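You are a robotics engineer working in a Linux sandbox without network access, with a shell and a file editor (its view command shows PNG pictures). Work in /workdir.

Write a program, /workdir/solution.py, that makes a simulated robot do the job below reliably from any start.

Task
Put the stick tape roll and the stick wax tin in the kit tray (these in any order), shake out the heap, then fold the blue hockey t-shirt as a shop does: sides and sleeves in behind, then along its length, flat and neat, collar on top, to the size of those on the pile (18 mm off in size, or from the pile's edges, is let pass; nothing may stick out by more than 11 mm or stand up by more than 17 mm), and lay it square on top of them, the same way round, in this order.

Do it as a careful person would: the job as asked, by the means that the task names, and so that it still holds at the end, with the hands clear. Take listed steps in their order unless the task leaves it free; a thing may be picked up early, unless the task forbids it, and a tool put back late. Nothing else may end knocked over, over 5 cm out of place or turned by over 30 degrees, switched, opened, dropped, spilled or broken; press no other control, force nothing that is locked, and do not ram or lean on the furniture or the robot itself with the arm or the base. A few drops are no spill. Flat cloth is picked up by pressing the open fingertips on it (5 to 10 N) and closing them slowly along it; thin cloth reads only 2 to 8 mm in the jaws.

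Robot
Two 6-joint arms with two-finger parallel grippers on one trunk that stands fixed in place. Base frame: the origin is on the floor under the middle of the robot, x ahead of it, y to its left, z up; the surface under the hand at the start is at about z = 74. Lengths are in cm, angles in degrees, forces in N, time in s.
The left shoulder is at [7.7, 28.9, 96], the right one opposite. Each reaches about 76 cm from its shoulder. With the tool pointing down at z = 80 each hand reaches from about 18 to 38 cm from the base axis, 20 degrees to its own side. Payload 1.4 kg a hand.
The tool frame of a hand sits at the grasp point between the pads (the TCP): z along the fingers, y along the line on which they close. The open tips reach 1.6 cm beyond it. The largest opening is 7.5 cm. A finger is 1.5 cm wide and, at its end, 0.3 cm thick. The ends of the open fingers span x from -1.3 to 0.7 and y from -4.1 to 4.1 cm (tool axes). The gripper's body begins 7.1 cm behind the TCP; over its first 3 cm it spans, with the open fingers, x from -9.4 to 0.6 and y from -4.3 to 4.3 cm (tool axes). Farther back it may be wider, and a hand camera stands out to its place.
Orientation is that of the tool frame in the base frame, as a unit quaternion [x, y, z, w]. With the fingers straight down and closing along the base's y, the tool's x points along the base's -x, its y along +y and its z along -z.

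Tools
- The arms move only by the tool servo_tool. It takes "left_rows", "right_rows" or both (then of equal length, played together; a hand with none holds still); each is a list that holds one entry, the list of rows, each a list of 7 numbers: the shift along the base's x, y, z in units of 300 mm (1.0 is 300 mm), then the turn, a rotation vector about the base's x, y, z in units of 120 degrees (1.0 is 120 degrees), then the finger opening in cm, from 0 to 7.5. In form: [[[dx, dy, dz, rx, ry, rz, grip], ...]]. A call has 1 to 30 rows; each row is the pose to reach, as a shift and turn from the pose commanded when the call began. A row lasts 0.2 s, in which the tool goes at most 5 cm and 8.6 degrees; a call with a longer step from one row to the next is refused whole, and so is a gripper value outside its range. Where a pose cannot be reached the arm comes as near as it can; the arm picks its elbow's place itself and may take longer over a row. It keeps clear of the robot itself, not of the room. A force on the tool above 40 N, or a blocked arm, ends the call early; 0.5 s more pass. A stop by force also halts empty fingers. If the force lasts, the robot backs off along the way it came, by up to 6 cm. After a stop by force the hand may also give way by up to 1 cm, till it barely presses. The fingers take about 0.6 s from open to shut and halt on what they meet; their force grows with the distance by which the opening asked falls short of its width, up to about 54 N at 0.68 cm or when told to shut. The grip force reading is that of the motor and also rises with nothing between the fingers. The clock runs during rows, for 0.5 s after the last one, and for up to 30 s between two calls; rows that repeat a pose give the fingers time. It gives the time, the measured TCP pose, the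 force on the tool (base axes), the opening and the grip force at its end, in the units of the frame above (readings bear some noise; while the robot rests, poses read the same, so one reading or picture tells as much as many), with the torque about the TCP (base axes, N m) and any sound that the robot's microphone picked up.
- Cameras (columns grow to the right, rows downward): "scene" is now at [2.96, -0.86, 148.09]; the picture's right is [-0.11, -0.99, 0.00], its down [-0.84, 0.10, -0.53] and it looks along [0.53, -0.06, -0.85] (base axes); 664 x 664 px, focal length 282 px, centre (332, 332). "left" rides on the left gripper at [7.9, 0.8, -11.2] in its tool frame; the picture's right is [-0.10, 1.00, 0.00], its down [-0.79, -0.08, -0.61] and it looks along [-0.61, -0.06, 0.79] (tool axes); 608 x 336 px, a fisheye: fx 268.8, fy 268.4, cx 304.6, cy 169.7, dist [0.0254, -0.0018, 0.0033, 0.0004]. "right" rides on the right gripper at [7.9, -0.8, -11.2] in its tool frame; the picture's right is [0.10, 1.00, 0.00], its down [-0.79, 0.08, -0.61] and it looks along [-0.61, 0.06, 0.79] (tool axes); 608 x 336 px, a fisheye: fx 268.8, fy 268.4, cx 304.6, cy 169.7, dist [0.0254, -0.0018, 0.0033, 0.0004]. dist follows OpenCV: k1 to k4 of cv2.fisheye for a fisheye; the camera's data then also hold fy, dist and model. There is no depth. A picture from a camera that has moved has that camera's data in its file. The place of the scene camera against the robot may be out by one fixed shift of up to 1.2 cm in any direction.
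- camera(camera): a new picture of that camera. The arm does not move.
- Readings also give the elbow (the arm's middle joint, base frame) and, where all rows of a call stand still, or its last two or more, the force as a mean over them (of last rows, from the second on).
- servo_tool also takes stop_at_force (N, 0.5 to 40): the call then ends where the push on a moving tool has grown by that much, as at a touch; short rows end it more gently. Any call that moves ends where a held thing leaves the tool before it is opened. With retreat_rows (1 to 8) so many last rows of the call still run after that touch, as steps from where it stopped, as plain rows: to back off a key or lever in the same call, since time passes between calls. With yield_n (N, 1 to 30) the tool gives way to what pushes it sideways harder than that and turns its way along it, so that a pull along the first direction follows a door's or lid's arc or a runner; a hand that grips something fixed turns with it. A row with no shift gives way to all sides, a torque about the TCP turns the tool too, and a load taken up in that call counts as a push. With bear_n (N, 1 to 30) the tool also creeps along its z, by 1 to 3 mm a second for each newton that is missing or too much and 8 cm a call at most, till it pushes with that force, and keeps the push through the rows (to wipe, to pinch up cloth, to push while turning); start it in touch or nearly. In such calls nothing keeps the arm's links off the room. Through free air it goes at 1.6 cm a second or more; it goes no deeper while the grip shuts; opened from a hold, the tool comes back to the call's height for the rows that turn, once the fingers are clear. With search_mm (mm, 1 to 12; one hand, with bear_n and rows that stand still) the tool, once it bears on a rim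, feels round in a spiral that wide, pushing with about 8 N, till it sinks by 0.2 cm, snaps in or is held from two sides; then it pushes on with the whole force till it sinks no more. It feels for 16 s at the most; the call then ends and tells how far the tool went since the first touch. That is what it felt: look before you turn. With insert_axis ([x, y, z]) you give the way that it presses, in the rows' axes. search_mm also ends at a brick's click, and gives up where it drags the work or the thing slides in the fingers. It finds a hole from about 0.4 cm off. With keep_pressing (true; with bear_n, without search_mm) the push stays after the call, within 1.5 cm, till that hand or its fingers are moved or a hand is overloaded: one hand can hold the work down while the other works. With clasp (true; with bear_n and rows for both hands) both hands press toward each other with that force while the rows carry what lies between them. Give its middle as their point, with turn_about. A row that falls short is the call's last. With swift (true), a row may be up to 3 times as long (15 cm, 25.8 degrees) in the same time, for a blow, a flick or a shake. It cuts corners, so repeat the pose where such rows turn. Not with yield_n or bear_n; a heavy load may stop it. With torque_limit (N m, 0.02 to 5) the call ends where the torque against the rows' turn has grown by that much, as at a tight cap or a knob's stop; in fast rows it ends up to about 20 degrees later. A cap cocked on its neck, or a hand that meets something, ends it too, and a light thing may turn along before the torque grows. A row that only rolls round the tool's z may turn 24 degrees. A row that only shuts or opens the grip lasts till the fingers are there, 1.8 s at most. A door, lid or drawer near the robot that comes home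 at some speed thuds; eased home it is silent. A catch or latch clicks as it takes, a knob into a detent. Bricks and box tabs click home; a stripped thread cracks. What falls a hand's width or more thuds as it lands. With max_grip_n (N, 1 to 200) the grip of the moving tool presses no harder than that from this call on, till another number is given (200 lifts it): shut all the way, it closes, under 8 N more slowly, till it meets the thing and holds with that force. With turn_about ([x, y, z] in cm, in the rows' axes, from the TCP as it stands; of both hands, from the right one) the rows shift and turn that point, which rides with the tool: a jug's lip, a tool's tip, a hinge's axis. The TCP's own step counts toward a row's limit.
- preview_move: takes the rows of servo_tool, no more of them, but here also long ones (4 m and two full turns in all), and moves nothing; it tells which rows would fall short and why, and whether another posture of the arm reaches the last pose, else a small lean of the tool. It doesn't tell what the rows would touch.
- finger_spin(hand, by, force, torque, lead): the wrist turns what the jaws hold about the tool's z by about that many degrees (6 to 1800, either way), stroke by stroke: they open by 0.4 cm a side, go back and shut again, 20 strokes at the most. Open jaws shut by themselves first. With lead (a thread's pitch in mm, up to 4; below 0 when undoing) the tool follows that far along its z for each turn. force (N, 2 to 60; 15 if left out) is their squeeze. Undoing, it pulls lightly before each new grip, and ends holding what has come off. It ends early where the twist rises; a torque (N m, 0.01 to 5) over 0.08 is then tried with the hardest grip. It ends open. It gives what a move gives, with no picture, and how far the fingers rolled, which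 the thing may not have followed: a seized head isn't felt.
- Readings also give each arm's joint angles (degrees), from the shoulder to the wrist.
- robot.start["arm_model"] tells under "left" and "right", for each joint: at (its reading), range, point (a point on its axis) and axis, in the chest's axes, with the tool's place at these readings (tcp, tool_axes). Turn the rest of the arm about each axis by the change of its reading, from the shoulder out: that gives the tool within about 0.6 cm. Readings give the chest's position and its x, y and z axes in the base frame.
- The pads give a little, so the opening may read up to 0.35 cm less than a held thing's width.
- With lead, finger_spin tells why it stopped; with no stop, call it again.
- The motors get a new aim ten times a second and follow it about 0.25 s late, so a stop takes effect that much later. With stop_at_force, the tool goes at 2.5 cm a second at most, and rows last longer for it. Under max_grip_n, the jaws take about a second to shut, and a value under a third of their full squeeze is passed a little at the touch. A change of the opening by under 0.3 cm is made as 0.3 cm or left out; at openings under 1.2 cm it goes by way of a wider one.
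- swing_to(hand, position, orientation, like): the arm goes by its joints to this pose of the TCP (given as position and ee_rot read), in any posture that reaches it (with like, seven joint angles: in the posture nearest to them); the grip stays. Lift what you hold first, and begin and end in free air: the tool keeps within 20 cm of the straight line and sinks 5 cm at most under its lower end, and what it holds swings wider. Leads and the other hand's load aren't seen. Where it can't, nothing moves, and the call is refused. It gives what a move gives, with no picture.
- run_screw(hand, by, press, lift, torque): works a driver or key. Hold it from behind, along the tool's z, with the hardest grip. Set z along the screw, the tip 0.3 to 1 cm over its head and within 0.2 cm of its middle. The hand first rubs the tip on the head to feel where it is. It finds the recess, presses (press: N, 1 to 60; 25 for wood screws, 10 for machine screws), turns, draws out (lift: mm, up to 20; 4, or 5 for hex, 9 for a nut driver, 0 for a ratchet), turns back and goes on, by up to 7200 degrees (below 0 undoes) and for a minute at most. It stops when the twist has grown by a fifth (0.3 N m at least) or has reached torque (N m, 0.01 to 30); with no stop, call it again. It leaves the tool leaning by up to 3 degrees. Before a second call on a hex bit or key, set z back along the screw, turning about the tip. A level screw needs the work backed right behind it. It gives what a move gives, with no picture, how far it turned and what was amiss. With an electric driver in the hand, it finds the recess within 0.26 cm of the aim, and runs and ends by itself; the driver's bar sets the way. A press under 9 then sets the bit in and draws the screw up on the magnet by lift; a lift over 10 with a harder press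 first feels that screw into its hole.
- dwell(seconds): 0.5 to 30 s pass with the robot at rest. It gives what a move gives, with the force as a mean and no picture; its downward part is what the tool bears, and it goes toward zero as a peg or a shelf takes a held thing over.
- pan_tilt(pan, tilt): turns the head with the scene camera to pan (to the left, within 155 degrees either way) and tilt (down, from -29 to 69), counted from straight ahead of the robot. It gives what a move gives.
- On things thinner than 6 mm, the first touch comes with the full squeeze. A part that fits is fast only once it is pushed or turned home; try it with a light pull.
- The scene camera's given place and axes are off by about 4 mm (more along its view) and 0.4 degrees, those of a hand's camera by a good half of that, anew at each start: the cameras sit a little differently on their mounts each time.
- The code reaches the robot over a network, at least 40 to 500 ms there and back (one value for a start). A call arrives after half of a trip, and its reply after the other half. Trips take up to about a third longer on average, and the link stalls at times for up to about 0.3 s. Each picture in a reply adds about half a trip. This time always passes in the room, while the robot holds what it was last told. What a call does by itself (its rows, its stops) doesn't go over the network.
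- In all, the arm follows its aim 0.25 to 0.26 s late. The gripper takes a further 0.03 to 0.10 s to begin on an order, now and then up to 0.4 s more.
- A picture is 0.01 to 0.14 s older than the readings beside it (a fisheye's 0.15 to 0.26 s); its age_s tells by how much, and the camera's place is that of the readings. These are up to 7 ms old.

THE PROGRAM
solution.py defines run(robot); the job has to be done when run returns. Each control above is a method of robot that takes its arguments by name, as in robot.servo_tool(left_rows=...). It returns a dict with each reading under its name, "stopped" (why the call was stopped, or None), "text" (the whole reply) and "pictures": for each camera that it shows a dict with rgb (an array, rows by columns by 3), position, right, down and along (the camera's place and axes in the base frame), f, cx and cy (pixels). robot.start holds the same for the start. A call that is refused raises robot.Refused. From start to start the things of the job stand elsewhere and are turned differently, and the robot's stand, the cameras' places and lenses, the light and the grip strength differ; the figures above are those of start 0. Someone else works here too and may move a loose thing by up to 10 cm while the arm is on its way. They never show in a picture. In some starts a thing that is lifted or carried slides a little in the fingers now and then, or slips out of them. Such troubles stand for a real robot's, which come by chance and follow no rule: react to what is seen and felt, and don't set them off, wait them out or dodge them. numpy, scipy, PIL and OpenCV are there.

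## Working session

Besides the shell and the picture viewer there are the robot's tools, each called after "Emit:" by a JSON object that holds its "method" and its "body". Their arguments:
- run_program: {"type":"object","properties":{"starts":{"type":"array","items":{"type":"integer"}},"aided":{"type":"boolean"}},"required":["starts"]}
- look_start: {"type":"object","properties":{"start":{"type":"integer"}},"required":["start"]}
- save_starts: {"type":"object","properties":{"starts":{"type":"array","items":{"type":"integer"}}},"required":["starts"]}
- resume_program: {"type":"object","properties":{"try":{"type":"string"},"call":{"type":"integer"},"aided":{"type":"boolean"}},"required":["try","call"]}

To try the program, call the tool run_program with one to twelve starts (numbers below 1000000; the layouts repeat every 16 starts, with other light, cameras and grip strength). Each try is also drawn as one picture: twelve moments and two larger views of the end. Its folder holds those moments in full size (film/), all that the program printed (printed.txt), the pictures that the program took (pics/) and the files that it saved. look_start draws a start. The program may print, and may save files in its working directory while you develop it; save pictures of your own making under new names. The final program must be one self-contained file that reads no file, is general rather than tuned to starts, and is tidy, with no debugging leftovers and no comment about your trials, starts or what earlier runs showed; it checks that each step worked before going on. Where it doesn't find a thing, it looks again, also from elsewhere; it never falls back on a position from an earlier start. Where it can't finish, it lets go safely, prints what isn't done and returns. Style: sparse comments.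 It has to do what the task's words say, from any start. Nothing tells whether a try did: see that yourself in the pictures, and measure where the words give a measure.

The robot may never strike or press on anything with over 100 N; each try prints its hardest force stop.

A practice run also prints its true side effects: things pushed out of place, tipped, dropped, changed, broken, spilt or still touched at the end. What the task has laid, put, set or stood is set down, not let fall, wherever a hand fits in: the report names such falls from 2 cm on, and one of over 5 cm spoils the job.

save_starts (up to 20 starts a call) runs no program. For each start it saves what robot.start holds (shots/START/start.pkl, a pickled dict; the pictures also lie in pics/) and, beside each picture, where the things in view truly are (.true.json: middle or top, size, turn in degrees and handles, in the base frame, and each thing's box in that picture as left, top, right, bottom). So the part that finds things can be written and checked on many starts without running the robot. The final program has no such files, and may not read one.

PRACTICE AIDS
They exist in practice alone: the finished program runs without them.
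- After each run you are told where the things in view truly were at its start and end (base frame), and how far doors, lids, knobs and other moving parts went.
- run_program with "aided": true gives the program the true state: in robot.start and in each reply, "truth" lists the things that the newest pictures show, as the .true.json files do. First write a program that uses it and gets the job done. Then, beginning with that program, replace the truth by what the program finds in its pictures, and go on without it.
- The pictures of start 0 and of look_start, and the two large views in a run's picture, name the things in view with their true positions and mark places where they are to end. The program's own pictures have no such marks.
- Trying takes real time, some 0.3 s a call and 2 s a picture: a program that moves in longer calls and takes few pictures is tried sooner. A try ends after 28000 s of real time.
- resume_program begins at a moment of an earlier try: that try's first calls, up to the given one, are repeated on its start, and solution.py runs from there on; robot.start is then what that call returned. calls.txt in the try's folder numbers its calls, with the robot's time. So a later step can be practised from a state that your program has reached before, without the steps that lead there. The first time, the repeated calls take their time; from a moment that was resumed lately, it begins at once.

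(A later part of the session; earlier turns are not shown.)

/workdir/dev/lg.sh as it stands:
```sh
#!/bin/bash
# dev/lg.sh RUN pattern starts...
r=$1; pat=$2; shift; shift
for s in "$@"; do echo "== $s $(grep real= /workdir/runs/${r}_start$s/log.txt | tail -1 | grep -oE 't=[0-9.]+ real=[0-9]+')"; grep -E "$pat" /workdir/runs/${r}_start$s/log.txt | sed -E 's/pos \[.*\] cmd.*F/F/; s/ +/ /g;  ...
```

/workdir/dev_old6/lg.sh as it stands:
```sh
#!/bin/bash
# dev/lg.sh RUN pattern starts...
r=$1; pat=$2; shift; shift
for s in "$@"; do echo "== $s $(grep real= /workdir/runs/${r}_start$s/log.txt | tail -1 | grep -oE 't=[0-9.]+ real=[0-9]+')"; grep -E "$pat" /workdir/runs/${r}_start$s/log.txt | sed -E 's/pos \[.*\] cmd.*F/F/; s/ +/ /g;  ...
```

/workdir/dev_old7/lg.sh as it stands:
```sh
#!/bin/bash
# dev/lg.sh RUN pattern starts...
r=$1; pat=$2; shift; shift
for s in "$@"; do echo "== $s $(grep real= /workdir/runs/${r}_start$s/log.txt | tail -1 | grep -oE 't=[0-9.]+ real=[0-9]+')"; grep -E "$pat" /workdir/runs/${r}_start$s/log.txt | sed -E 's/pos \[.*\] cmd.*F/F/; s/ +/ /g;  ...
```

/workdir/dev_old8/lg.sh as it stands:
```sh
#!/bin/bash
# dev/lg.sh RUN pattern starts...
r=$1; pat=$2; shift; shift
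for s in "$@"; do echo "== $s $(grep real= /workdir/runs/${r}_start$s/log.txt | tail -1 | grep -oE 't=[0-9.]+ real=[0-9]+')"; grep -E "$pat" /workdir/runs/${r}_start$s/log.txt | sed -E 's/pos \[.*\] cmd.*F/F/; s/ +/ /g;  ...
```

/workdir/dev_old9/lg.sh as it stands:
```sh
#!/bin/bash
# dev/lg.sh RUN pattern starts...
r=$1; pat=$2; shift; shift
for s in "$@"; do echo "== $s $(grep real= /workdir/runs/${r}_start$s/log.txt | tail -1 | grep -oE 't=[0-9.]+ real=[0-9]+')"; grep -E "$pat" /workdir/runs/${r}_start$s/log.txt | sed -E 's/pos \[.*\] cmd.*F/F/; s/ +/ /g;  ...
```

```bash
cd /workdir; python3 /tmp/f4.py 029 23 47 35 57; cp v/a.png v/ends.png; for s in 48 66 52 60 62 53 54 49; do echo == $s; W=150 dev/lg.sh 029 'MARK|TROUBLE|LAID|BODY|FIT|END|PTS look|PTS apart' $s | cut -c1-170; done
```

```text
== 48
== 48 t=544.3 real=4736
 PTS look t=91 hR(42.8,-23.3,74.1) hL(45.5,-16.2,74.1) sL(55.3,-11.0,74.1) sR(50.6,-23.6,74.1) nk(56.7,-14.8,74.3) top 83.4
FIT 0 [39.7 7.3] -77.0 10.28
MARK shake_out 66
 PTS look t=267 hR(44.3,-3.5,74.9) hL(27.1,18.2,73.4) sL(54.6,4.4,74.2) sR(24.2,-33.7,66.4) nk(45.3,-22.4,74.7) top 76.0
MARK spread 139
LAID (42, 0, True) [24.8 -2.1] 4.0 [5.3 4.5] collar 3.5
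LAID (0, 0, True) [24.8 -4.1] 4.0 [2.1 4.7] collar 2.84
LAID (0, 35, False) [25.6 -4.9] 4.0 [5.3 6.2] collar 2.78
 PTS look t=365 hR(29.5,-21.0,75.5) hL(28.7,12.7,74.9) sL(62.7,18.1,74.1) sR(61.0,-19.0,76.0) nk(75.6,-2.6,74.7) top 76.4
FIT 0 [26.7 -4.6] 1.0 1.73
BODY [26.6 -4.9] 0.5 0.95 sleeves [6.1 5.4] hem 33.85 collar 3.63
MARK tug_sleeves 186
 PTS apart t=392 hR(33.6,-23.8,75.5) hL(32.3,9.6,75.1) sL(63.1,19.6,74.5) sR(63.4,-25.0,76.1) nk(76.5,-4.0,74.6) top 76.9
 PTS look t=398 hR(33.7,-23.9,75.4) hL(32.3,9.6,75.1) sL(63.6,20.2,74.1) sR(63.8,-24.6,76.1) nk(76.9,-4.0,74.2) top 76.6
FIT 0 [28.3 -8.4] 5.5 1.27
BODY [ 28.7 -11.5] 19.25 1.15 sleeves [1.7 8.7] hem 28.0 collar 2.5
MARK lay_again 204
 PTS look t=447 hR(38.8,-2.7,74.2) hL(27.0,17.1,72.2) sL(59.5,2.5,74.2) sR(25.1,-24.5,71.9) nk(47.7,-22.8,74.2) top 77.3
MARK spread 227
LAID (42, 0, True) [24.3 -2.7] 6.0 [2.3 5.5] collar 4.46
== 66
== 66 t=586.6 real=4729
 PTS look t=74 hR(22.8,-36.6,74.2) hL(22.8,-0.1,74.2) sL(61.4,9.1,74.3) sR(61.5,-45.7,74.3) nk(71.2,-18.3,74.2) top 74.7
FIT 0 [ 23.9 -18.9] 0.0 0.2
MARK lay_again 52
 PTS look t=100 hR(22.8,-36.6,74.2) hL(22.8,-0.1,74.2) sL(61.4,9.1,74.3) sR(61.5,-45.7,74.3) nk(71.2,-18.3,74.2) top 74.7
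FIT 0 [ 23.8 -18.8] 0.0 0.2
MARK lay_again 68
 PTS look t=159 hR(40.2,-1.2,74.2) hL(26.8,24.5,74.2) sL(58.8,4.2,74.4) sR(18.7,-30.9,75.5) nk(44.9,-21.2,74.2) top 77.3
MARK spread 97
LAID (-25, 0, False) [24.1 -4.2] 2.0 [6.1 3.3] collar 1.73
LAID (42, 0, True) [23.5 -1.7] 0.0 [5.9 4.1] collar 2.38
LAID (0, 0, True) [23.6 -4. ] 1.5 [3.5 5. ] collar 1.85
 PTS apart t=303 hR(28.3,-17.9,74.9) hL(25.6,13.7,74.2) sL(59.5,24.0,74.1) sR(61.1,-26.7,74.6) nk(68.2,-1.1,74.5) top 76.4
 PTS look t=314 hR(28.2,-17.9,74.9) hL(25.7,13.7,74.2) sL(59.3,23.8,74.1) sR(61.3,-28.0,74.7) nk(69.2,-1.5,74.2) top 76.4
FIT 0 [23.9 -2.9] 0.75 1.5
BODY [26.2 -3.9] 4.75 1.6 sleeves [ 8.1 10.6] hem 34.45 collar 3.74
MARK tug_hem 168
 PTS apart t=342 hR(26.4,-18.5,75.4) hL(25.4,12.0,75.1) sL(59.3,23.8,74.1) sR(61.3,-28.0,74.8) nk(69.2,-1.5,74.2) top 76.5
 PTS look t=349 hR(26.3,-19.3,75.2) hL(24.7,12.7,74.2) sL(59.3,23.8,74.1) sR(61.3,-28.0,74.8) nk(69.2,-1.5,74.2) top 76.3
FIT 0 [23.9 -4. ] 2.0 1.25
BODY [25. -4.6] 4.5 1.34 sleeves [ 8.5 10.2] hem 34.35 collar 4.15
MARK lay_again 188
 PTS look t=403 hR(38.9,-0.6,74.2) hL(26.7,22.9,74.6) sL(58.5,4.0,75.0) sR(22.8,-32.8,75.1) nk(45.8,-21.2,74.2) top 76.6
MARK spread 214
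LAID (-25, 0, False) [23.6 -2.6] 0.0 [1.8 3.7] collar 1.88
 PTS apart t=511 hR(26.9,-18.3,75.4) hL(26.2,15.8,75.1) sL(62.9,22.8,74.5) sR(60.7,-27.7,74.5) nk(70.7,-3.1,74.2) top 76.1
 PTS look t=517 hR(26.8,-18.4,75.4) hL(26.2,15.8,75.1) sL(63.0,23.3,74.3) sR(60.6,-28.7,74.5) nk(70.9,-3.4,74.2) top 75.9
FIT 0 [24.9 -1.3] -3.0 0.95
BODY [26. -2.2] 1.0 1.08 sleeves [ 7. 10.1] hem 34.65 collar 2.72
MARK tug_sleeves 271
 PTS apart t=549 hR(26.8,-18.3,75.4) hL(26.2,15.7,75.1) sL(63.7,23.6,74.1) sR(63.1,-28.4,75.6) nk(71.3,-2.1,74.2) top 76.2
 PTS look t=557 hR(26.8,-18.3,75.4) hL(26.2,15.8,75.1) sL(63.3,24.4,74.2) sR(62.1,-28.9,74.4) nk(71.5,-1.9,74.2) top 75.8
FIT 0 [25.2 -1.6] -1.0 0.84
BODY [25.9 -1.5] -1.25 1.02 sleeves [ 9. 10.] hem 34.55 collar 3.0
MARK fold_first_side 292
== 52
== 52 t=612.2 real=4880
TROUBLE the tape roll is not where it was
TROUBLE a finger came down on the wax tin
TROUBLE the tape roll is not where it was
TROUBLE a finger came down on the wax tin
TROUBLE the tape roll is not where it was
TROUBLE a finger came down on the wax tin
TROUBLE the tape roll is not where it was
TROUBLE a finger came down on the wax tin
TROUBLE the tape roll is not where it was
 PTS look t=104 hR(25.7,-36.9,74.2) hL(26.7,-0.4,74.3) sL(65.6,7.8,74.3) sR(64.1,-47.1,74.3) nk(74.6,-19.9,74.2) top 74.7
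FIT 0 [ 27.6 -18.9] -1.75 0.23
MARK lay_again 99
 PTS look t=124 hR(25.7,-36.9,74.2) hL(26.7,-0.4,74.3) sL(65.6,7.8,74.3) sR(64.1,-47.1,74.3) nk(74.6,-19.9,74.2) top 74.7
FIT 0 [ 27.6 -19. ] -1.5 0.23
MARK lay_again 115
 PTS look t=171 hR(38.2,-3.5,74.2) hL(22.4,19.8,73.0) sL(56.9,3.8,74.3) sR(21.6,-33.9,71.3) nk(46.2,-23.1,74.2) top 77.1
MARK spread 141
LAID (42, 0, True) [23.6 -2.4] -2.0 [3.3 6.2] collar 3.62
LAID (0, 0, True) [21.6 -2. ] -2.0 [2.4 5.6] collar 2.54
LAID (0, 35, False) [21.6 -1.9] -2.0 [1.9 7.3] collar 2.04
 PTS apart t=293 hR(27.1,-15.2,74.8) hL(27.8,14.5,74.4) sL(57.2,19.5,74.6) sR(58.1,-28.2,74.5) nk(68.1,-4.4,74.3) top 77.6
 PTS look t=304 hR(27.2,-15.1,74.9) hL(27.7,14.6,74.4) sL(56.9,19.3,75.0) sR(57.1,-29.5,74.3) nk(68.3,-3.9,74.2) top 77.4
FIT 0 [21.5 -2.1] -2.0 1.26
BODY [20.6 -1.7] -2.0 1.31 sleeves [ 8.6 12.2] hem 30.4 collar 4.27
MARK tug_hem 215
 PTS apart t=329 hR(20.8,-16.6,75.5) hL(22.2,14.0,74.0) sL(53.0,17.8,74.7) sR(56.7,-29.5,74.3) nk(66.6,-3.9,74.2) top 76.9
 PTS look t=334 hR(21.0,-17.0,71.8) hL(22.2,14.7,73.7) sL(52.9,17.9,74.7) sR(55.8,-29.5,74.3) nk(66.3,-4.0,74.2) top 76.9
FIT 0 [19.1 -3.1] -1.25 1.0
BODY [19.1 -2.8] -1.25 0.76 sleeves [ 6.3 10.4] hem 33.65 collar 4.63
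MARK tug_sleeves 236
 PTS apart t=360 hR(21.1,-15.7,72.2) hL(22.5,15.0,74.0) sL(55.5,20.1,75.4) sR(54.6,-29.8,75.6) nk(65.1,-3.8,74.6) top 77.1
 PTS look t=367 hR(21.1,-15.8,72.2) hL(22.5,15.0,74.0) sL(54.4,20.2,74.9) sR(54.8,-29.5,74.9) nk(65.4,-3.5,74.2) top 77.0
FIT 0 [18.8 -2.8] 0.0 0.87
BODY [18.8 -2.7] 0.0 0.82 sleeves [ 7.5 11.4] hem 32.8 collar 4.12
MARK fold_first_side 257
 PTS look t=407 hR(21.1,-10.5,72.5) hL(23.6,7.6,75.3) sL(56.5,-2.3,74.8) sR(56.2,-23.6,74.7) nk(66.3,2.3,74.2) top 77.1
FIT 1 [20.5 6.4] -3.0 0.48 [5.40, 6.60]
FIT 0 [18.9 -5.3] 0.0 3.86
MARK shake_out 285
 PTS look t=504 hR(40.6,0.4,74.2) hL(27.2,21.6,74.2) sL(57.1,5.7,75.7) sR(22.0,-32.8,73.1) nk(46.9,-20.0,74.2) top 76.7
MARK spread 330
LAID (42, 0, True) [23.6 -4.4] 8.0 [2.2 8.1] collar 3.36
== 60
== 60 t=527.5 real=4802
TROUBLE the tape roll is not where it was
 PTS look t=73 hR(25.5,-34.7,74.2) hL(27.0,1.7,74.3) sL(66.0,9.3,74.3) sR(63.8,-45.5,74.3) nk(74.6,-18.5,74.2) top 74.7
FIT 0 [ 25.9 -16.3] -2.5 0.21
MARK lay_again 60
 PTS look t=98 hR(25.5,-34.7,74.2) hL(27.0,1.7,74.3) sL(66.0,9.4,74.3) sR(63.8,-45.5,74.3) nk(74.6,-18.5,74.2) top 74.7
FIT 0 [ 25.9 -16.3] -2.5 0.21
MARK lay_again 76
 PTS look t=159 hR(27.1,-30.4,74.2) hL(43.1,-3.6,74.7) sL(22.1,27.0,72.0) sR(59.6,-9.8,74.8) nk(46.9,16.2,74.2) top 76.0
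MARK spread 113
LAID (42, 0, True) [21.8 -1.8] 0.0 [4.9 1.2] collar 1.5
LAID (0, 0, True) [21.4 -1.4] 0.0 [5.8 4.1] collar 1.12
LAID (0, 35, False) [22.4 -1.5] 2.0 [4.9 1.2] collar 2.44
 PTS apart t=295 hR(25.5,-18.2,74.8) hL(28.3,14.1,74.3) sL(58.4,20.1,75.0) sR(54.5,-21.1,74.8) nk(61.3,-12.6,75.0) top 80.2
 PTS look t=301 hR(23.9,-17.7,74.8) hL(31.6,13.7,74.3) sL(65.7,3.6,74.7) sR(53.5,-25.0,74.7) nk(63.5,-21.5,74.2) top 79.5
FIT 0 [17.4 -5.2] 0.25 3.16
BODY [17.3 -2.6] -0.25 1.08 sleeves [-5.1 5.2] hem 20.2 collar 12.38
MARK lay_again 188
== 62
== 62 t=533.8 real=4692
 PTS look t=96 hR(46.0,-17.4,74.2) hL(43.2,-25.2,74.5) sL(37.7,-26.7,74.1) sR(53.2,-17.5,74.1) nk(46.8,-35.5,74.9) top 82.8
FIT 0 [ 22.5 -24. ] 0.0 9.65
MARK shake_out 71
 PTS look t=202 hR(45.8,-1.0,75.6) hL(31.6,23.6,75.7) sL(58.5,5.1,74.1) sR(24.7,-29.8,65.7) nk(46.0,-20.6,74.5) top 77.8
MARK spread 113
TROUBLE the cloth has slipped from the fingers 
 PTS look t=255 hR(47.0,-3.1,75.6) hL(31.2,23.7,75.3) sL(60.3,2.0,74.2) sR(33.4,-31.8,74.4) nk(46.4,-22.6,74.2) top 78.1
MARK spread 141
LAID (0, 35, False) [24.8 -2. ] -4.0 [ 5. -4.9] collar 13.41
LAID (-25, 0, False) [24.8 -2.3] -3.5 [ 5.1 -4.9] collar 13.27
LAID (42, 0, True) [23.8 -3.3] -4.0 [ 6.7 -2.8] collar 13.71
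TROUBLE the cloth is out of reach 
 PTS look t=358 hR(34.0,-22.8,75.2) hL(32.7,10.4,74.2) sL(68.7,6.2,74.1) sR(68.8,-14.6,76.2) nk(67.9,-18.5,74.2) top 78.8
FIT 0 [23.6 -4.5] -0.25 3.36
MARK shake_out 194
 PTS look t=459 hR(46.0,-0.1,74.2) hL(28.1,24.3,74.1) sL(59.4,6.6,74.3) sR(27.3,-29.3,67.4) nk(47.6,-18.8,74.2) top 76.8
MARK spread 236
LAID (0, 35, False) [25.7 -1.9] 0.0 [2.8 0.7] collar 2.75
LAID (-25, 0, False) [25.6 -2.4] 2.0 [2.6 4.3] collar 2.45
== 53
== 53 t=396.7 real=3466
TROUBLE the tray is not where it was
TROUBLE the tray is not where it was
TROUBLE the tray is not where it was
TROUBLE the tray is not where it was
 PTS look t=136 hR(38.2,-23.5,74.2) hL(44.6,-28.8,74.5) sL(44.1,-34.5,74.1) sR(40.8,-16.8,74.1) nk(55.5,-29.0,74.9) top 82.8
FIT 0 [ 39.4 -51.6] 78.0 10.25
MARK shake_out 113
 PTS look t=278 hR(24.5,-27.0,66.6) hL(43.6,-2.8,76.1) sL(26.9,29.0,69.3) sR(54.0,-12.2,74.1) nk(46.6,14.9,74.2) top 76.5
MARK spread 175
LAID (0, 0, True) [23.3 -4.2] -2.0 [ 7.4 -0.1] collar 4.51
LAID (0, 35, False) [23.3 -3.7] -2.25 [ 7.2 -0.2] collar 4.43
LAID (-25, 0, False) [23.5 -3.5] -2.75 [ 4.3 -0.5] collar 5.73
TROUBLE the cloth is out of reach 
 PTS look t=367 hR(26.9,-20.3,75.3) hL(35.9,12.6,74.2) sL(68.8,7.8,74.1) sR(63.6,-22.0,74.4) nk(70.6,-17.5,74.2) top 78.2
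FIT 0 [23.7 -2.7] -4.0 3.19
BODY [24.7 -4.2] -1.0 1.11 sleeves [-2.2 -0.1] hem 28.2 collar 6.5
MARK lay_again 227
TROUBLE a finger came down on the tray
TROUBLE a finger came down on the tray
TROUBLE a finger came down on the tray
TROUBLE a finger came down on the tray
== 54
== 54 t=520.4 real=4671
 PTS look t=102 hR(44.2,-13.2,74.1) hL(47.1,-20.2,74.1) sL(43.6,-30.7,74.1) sR(38.3,-18.3,74.1) nk(39.9,-28.9,74.3) top 83.4
FIT 0 [ 22.8 -19.7] 0.0 9.72
MARK shake_out 66
 PTS look t=495 hR(46.0,-1.8,75.3) hL(28.7,24.5,74.6) sL(57.0,6.2,74.2) sR(24.8,-30.0,64.9) nk(44.9,-19.7,74.3) top 76.2
MARK spread 223
== 49
== 49 t=447.3 real=4699
TROUBLE the wax tin is not where it was
 PTS look t=68 hR(26.3,-47.3,74.2) hL(26.5,-10.8,74.3) sL(65.2,-1.9,74.3) sR(64.9,-56.7,74.3) nk(74.8,-29.4,74.2) top 74.7
FIT 0 [ 25.8 -28.4] -1.0 0.34
MARK lay_again 60
 PTS look t=88 hR(26.3,-47.3,74.2) hL(26.5,-10.8,74.3) sL(65.2,-1.9,74.3) sR(64.9,-56.7,74.3) nk(74.8,-29.4,74.2) top 74.7
FIT 0 [ 25.8 -28.4] -1.0 0.34
MARK lay_again 76
TROUBLE the cloth is out of reach 
 PTS look t=90 hR(26.3,-47.3,74.2) hL(26.5,-10.8,74.3) sL(65.2,-1.9,74.3) sR(64.9,-56.7,74.3) nk(74.8,-29.4,74.2) top 74.7
FIT 0 [ 25.8 -28.4] -1.0 0.35
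MARK lay_again 78
TROUBLE the cloth is out of reach 
 PTS look t=91 hR(26.3,-47.3,74.2) hL(26.5,-10.8,74.3) sL(65.2,-1.9,74.3) sR(64.9,-56.7,74.3) nk(74.8,-29.4,74.2) top 74.7
FIT 0 [ 25.8 -28.4] -1.0 0.35
MARK lay_again 80
TROUBLE the cloth is out of reach 
 PTS look t=92 hR(26.3,-47.3,74.2) hL(26.5,-10.8,74.3) sL(65.2,-1.9,74.3) sR(64.9,-56.7,74.3) nk(74.8,-29.4,74.2) top 74.7
MARK shake_out 82
 PTS look t=290 hR(26.0,-29.7,74.2) hL(39.4,-2.4,74.2) sL(23.6,27.9,74.4) sR(54.9,-7.9,74.7) nk(41.6,16.2,74.2) top 77.7
MARK spread 181
LAID (0, 0, True) [22.1 0.2] 0.25 [1.6 5.6] collar 1.74
LAID (0, 35, False) [21.1 0.7] 0.25 [-0.9 1.3] collar 1.49
LAID (-25, 0, False) [21.7 0.2] 2.25 [-1.9 1.2] collar 0.95
LAID (42, 0, True) [21.7 1.7] 2.25 [1.1 7. ] collar 1.46
```

View /workdir/v/ends.png

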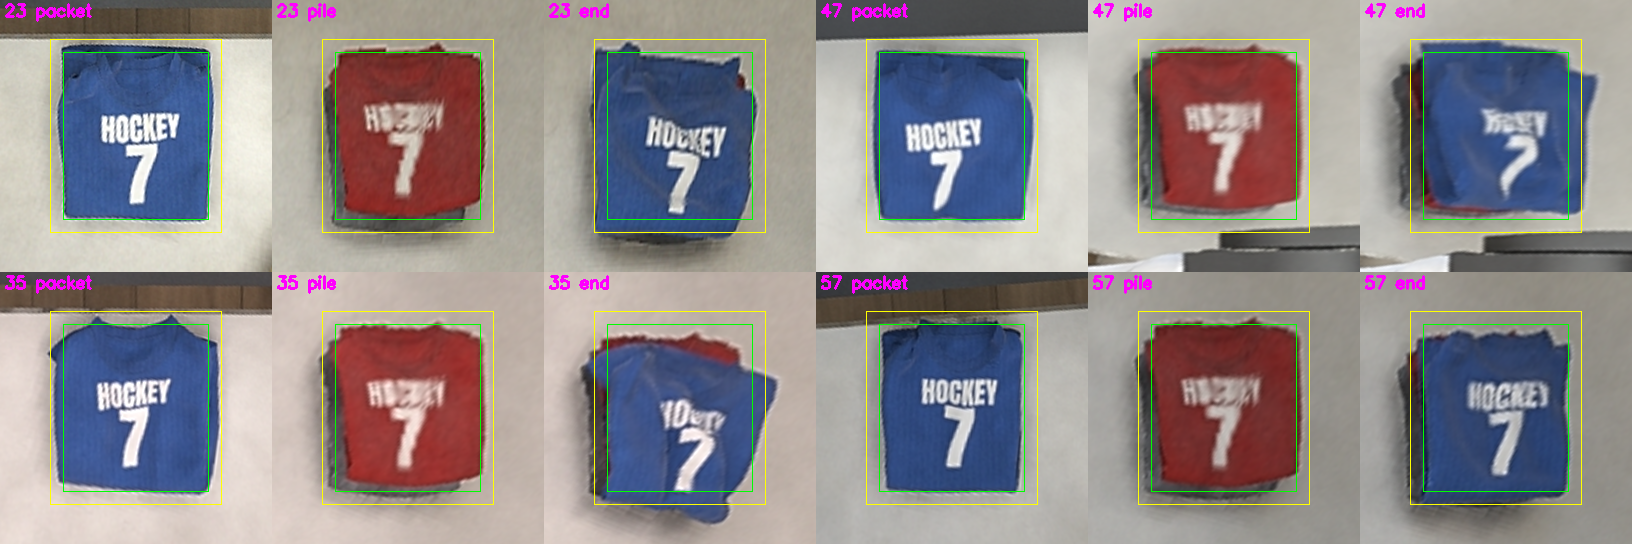

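```bash
cd /workdir; for r in $(ls runs | grep -o '^0[0-9][0-9]' | sort -u | tail -16); do n=$(ls -d runs/${r}_* | wc -l); echo -n "$r n=$n: "; for d in $(ls -d runs/${r}_* | head -6); do grep -o 't=[0-9.]* real=[0-9]*' $d/log.txt 2>/dev/null | tail -1 | tr '\n' ';'; done; echo; done; grep -o 't=[0-9.]* real=[0-9]*' runs/029_start48/log.txt | awk 'NR%8==1' | tr '\n' ';'; echo; grep -o 't=[0-9.]* real=[0-9]*' runs/029_start57/log.txt | awk 'NR%5==1' | tr '\n' ';'; ls runs/029_start57; cat runs/029_start57/printed.txt | tail -20
```

```text
014 n=4: t=235.3 real=1528;t=132.1 real=614;t=245.0 real=1604;t=222.3 real=1481;
015 n=1: 
016 n=1: t=181.9 real=70;
017 n=1: t=181.9 real=78;
018 n=1: t=223.0 real=342;
019 n=12: 
020 n=4: t=278.4 real=1405;t=144.0 real=554;t=270.0 real=1500;t=249.1 real=1338;
021 n=12: t=148.0 real=1836;t=362.2 real=3762;t=248.0 real=2679;t=121.4 real=1718;t=221.2 real=1922;t=410.4 real=3961;
022 n=12: t=476.9 real=4229;t=354.9 real=3045;t=422.3 real=4233;t=304.0 real=2837;t=351.6 real=3308;t=304.0 real=3154;
023 n=12: t=427.1 real=3475;t=383.4 real=3422;t=402.6 real=4303;t=481.6 real=4422;t=405.4 real=3584;t=356.3 real=3041;
024 n=12: t=457.9 real=4568;t=332.4 real=2986;t=435.1 real=4506;t=425.5 real=4236;t=413.4 real=4663;t=326.5 real=2772;
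025 n=12: t=249.6 real=1533;t=169.6 real=980;t=244.1 real=1670;t=247.9 real=1848;t=202.7 real=1512;t=180.2 real=1353;
026 n=1: 
027 n=12: t=211.5 real=1714;t=217.0 real=1787;t=215.0 real=1828;t=214.4 real=2001;t=208.8 real=1630;t=202.3 real=1487;
028 n=12: t=559.3 real=5479;t=486.0 real=5416;t=342.9 real=3046;t=486.1 real=5630;t=484.9 real=5603;t=609.2 real=5694;
029 n=12: t=285.4 real=2859;t=436.0 real=3497;t=346.6 real=3059;t=544.3 real=4736;t=447.3 real=4699;t=612.2 real=4880;
t=24.6 real=37;t=112.5 real=412;t=166.7 real=1071;t=280.6 real=2499;t=331.5 real=3019;t=386.7 real=3402;t=419.6 real=3682;t=495.3 real=4407;t=544.3 real=4736;
t=19.6 real=31;t=71.5 real=172;t=88.4 real=449;t=127.9 real=824;t=142.5 real=974;t=176.3 real=1300;t=202.0 real=1648;t=265.9 real=2420;t=276.4 real=2576;t=286.3 real=2736;calls.txt
film
film.png
log.txt
mark_122.pkl
mark_129.pkl
mark_152.pkl
mark_159.pkl
mark_200.pkl
mark_47.pkl
mark_76.pkl
pics
printed.txt
solution.py
tags
```

```bash
cd /workdir; T=runs/029_start; RES=0.2 BOX="(14,82,-38,32)" python3 dev/show.py 4 ${T}48/tags/0365_look_scene.png ${T}48/tags/0398_look_scene.png ${T}66/tags/0314_look_scene.png ${T}66/tags/0349_look_scene.png ${T}66/tags/0517_look_scene.png ${T}66/tags/0557_look_scene.png ${T}52/tags/0304_look_scene.png ${T}52/tags/0367_look_scene.png ${T}52/tags/0407_look_scene.png $(ls ${T}53/tags/*laid_scene.png | head -1) $(ls ${T}62/tags/*laid_scene.png | head -1) $(ls ${T}60/tags/*laid_scene.png | head -1); ls ${T}53/tags ${T}62/tags | head -150 | tr '\n' ' '
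```

```text
runs/029_start53/tags: 0135_look_scene.json 0135_look_scene.png 0162_streak_scene.json 0162_streak_scene.png 0192_streak_scene.json 0192_streak_scene.png 0225_taut_scene.json 0225_taut_scene.png 0231_across_scene.json 0231_across_scene.png 0237_change_scene.json 0237_change_scene.png 0265_taut_scene.json 0265_taut_scene.png 0271_across_scene.json 0271_across_scene.png 0277_look_scene.json 0277_look_scene.png 0305_hung_scene.json 0305_hung_scene.png 0310_above_scene.json 0310_above_scene.png 0313_landed_scene.json 0313_landed_scene.png 0315_laid_scene.json 0315_laid_scene.png 0322_hung_scene.json 0322_hung_scene.png 0328_landed_scene.json 0328_landed_scene.png 0331_laid_scene.json 0331_laid_scene.png 0338_hung_scene.json 0338_hung_scene.png 0343_landed_scene.json 0343_landed_scene.png 0347_laid_scene.json 0347_laid_scene.png 0350_hopped_scene.json 0350_hopped_scene.png 0359_sweep_scene.json 0359_sweep_scene.png 0365_swept_scene.json 0365_swept_scene.png 0367_look_scene.json 0367_look_scene.png 0409_taut_scene.json 0409_taut_scene.png 0415_across_scene.json 0415_across_scene.png  runs/029_start62/tags: 0095_look_scene.json 0095_look_scene.png 0121_streak_scene.json 0121_streak_scene.png 0160_streak_scene.json 0160_streak_scene.png 0187_taut_scene.json 0187_taut_scene.png 0194_across_scene.json 0194_across_scene.png 0201_look_scene.json 0201_look_scene.png 0255_look_scene.json 0255_look_scene.png 0288_hung_scene.json 0288_hung_scene.png 0295_landed_scene.json 0295_landed_scene.png 0298_laid_scene.json 0298_laid_scene.png 0306_hung_scene.json 0306_hung_scene.png 0312_landed_scene.json 0312_landed_scene.png 0315_laid_scene.json 0315_laid_scene.png 0323_hung_scene.json 0323_hung_scene.png 0329_above_scene.json 0329_above_scene.png 0332_landed_scene.json 0332_landed_scene.png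 0335_laid_scene.json 0335_laid_scene.png 0338_hopped_scene.json 0338_hopped_scene.png 0349_sweep_scene.json 0349_sweep_scene.png 0355_swept_scene.json 0355_swept_scene.png 0357_look_scene.json 0357_look_scene.png 0390_streak_scene.json 0390_streak_scene.png 0420_streak_scene.json 0420_streak_scene.png 0445_taut_scene.json 0445_taut_scene.png 0452_across_scene.json 0452_across_scene.png 0459_look_scene.json 0459_look_scene.png 0492_hung_scene.json 0492_hung_scene.png 0499_landed_scene.json 0499_landed_scene.png 0502_laid_scene.json 0502_laid_scene.png 0510_hung_scene.json 0510_hung_scene.png 0516_landed_scene.json 0516_landed_scene.png 0520_laid_scene.json 0520_laid_scene.png 0523_hopped_scene.json 0523_hopped_scene.png 0533_sweep_scene.json 0533_sweep_scene.png Traceback (most recent call last):
  File "/workdir/dev/show.py", line 12, in <module>
    p=load(f)
  File "/workdir/dev/util.py", line 4, in load
    d=json.load(open(path.replace('.png','.json')))
                ~~~~^^^^^^^^^^^^^^^^^^^^^^^^^^^^^^
FileNotFoundError: [Errno 2] No such file or directory: 'runs/029_start48/tags/0365_look_scene.json'
```

View /workdir/v/a.png

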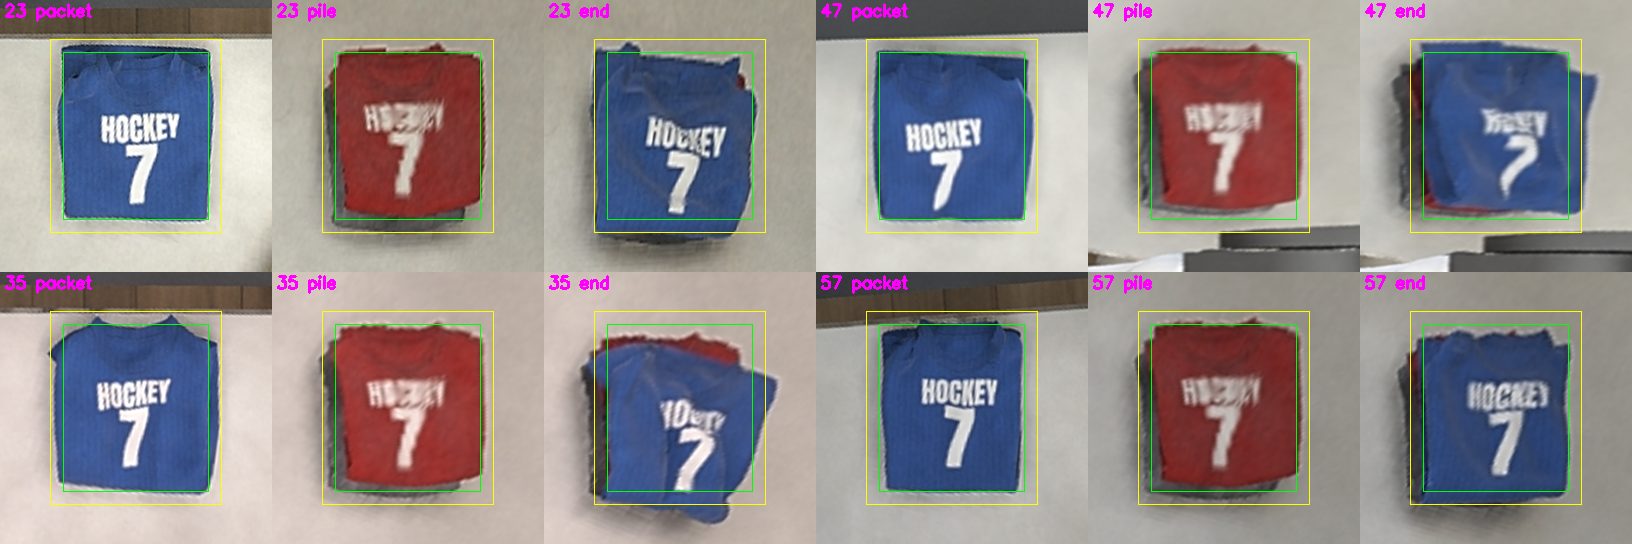

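```bash
cd /workdir; T=runs/029_start; L(){ ls ${T}$1/tags/*look_scene.png | sed -n "$2p"; }; RES=0.2 BOX="(14,82,-38,32)" python3 dev/show.py 4 $(L 48 3) $(L 48 4) $(L 66 4) $(L 66 5) $(L 66 7) $(L 66 8) $(L 52 4) $(L 52 6) $(L 52 7) $(ls ${T}53/tags/*laid_scene.png | head -1) $(ls ${T}62/tags/*laid_scene.png | head -1) $(ls ${T}60/tags/*laid_scene.png | head -1); cp v/a.png v/open1.png
```

```text
(no output)
```

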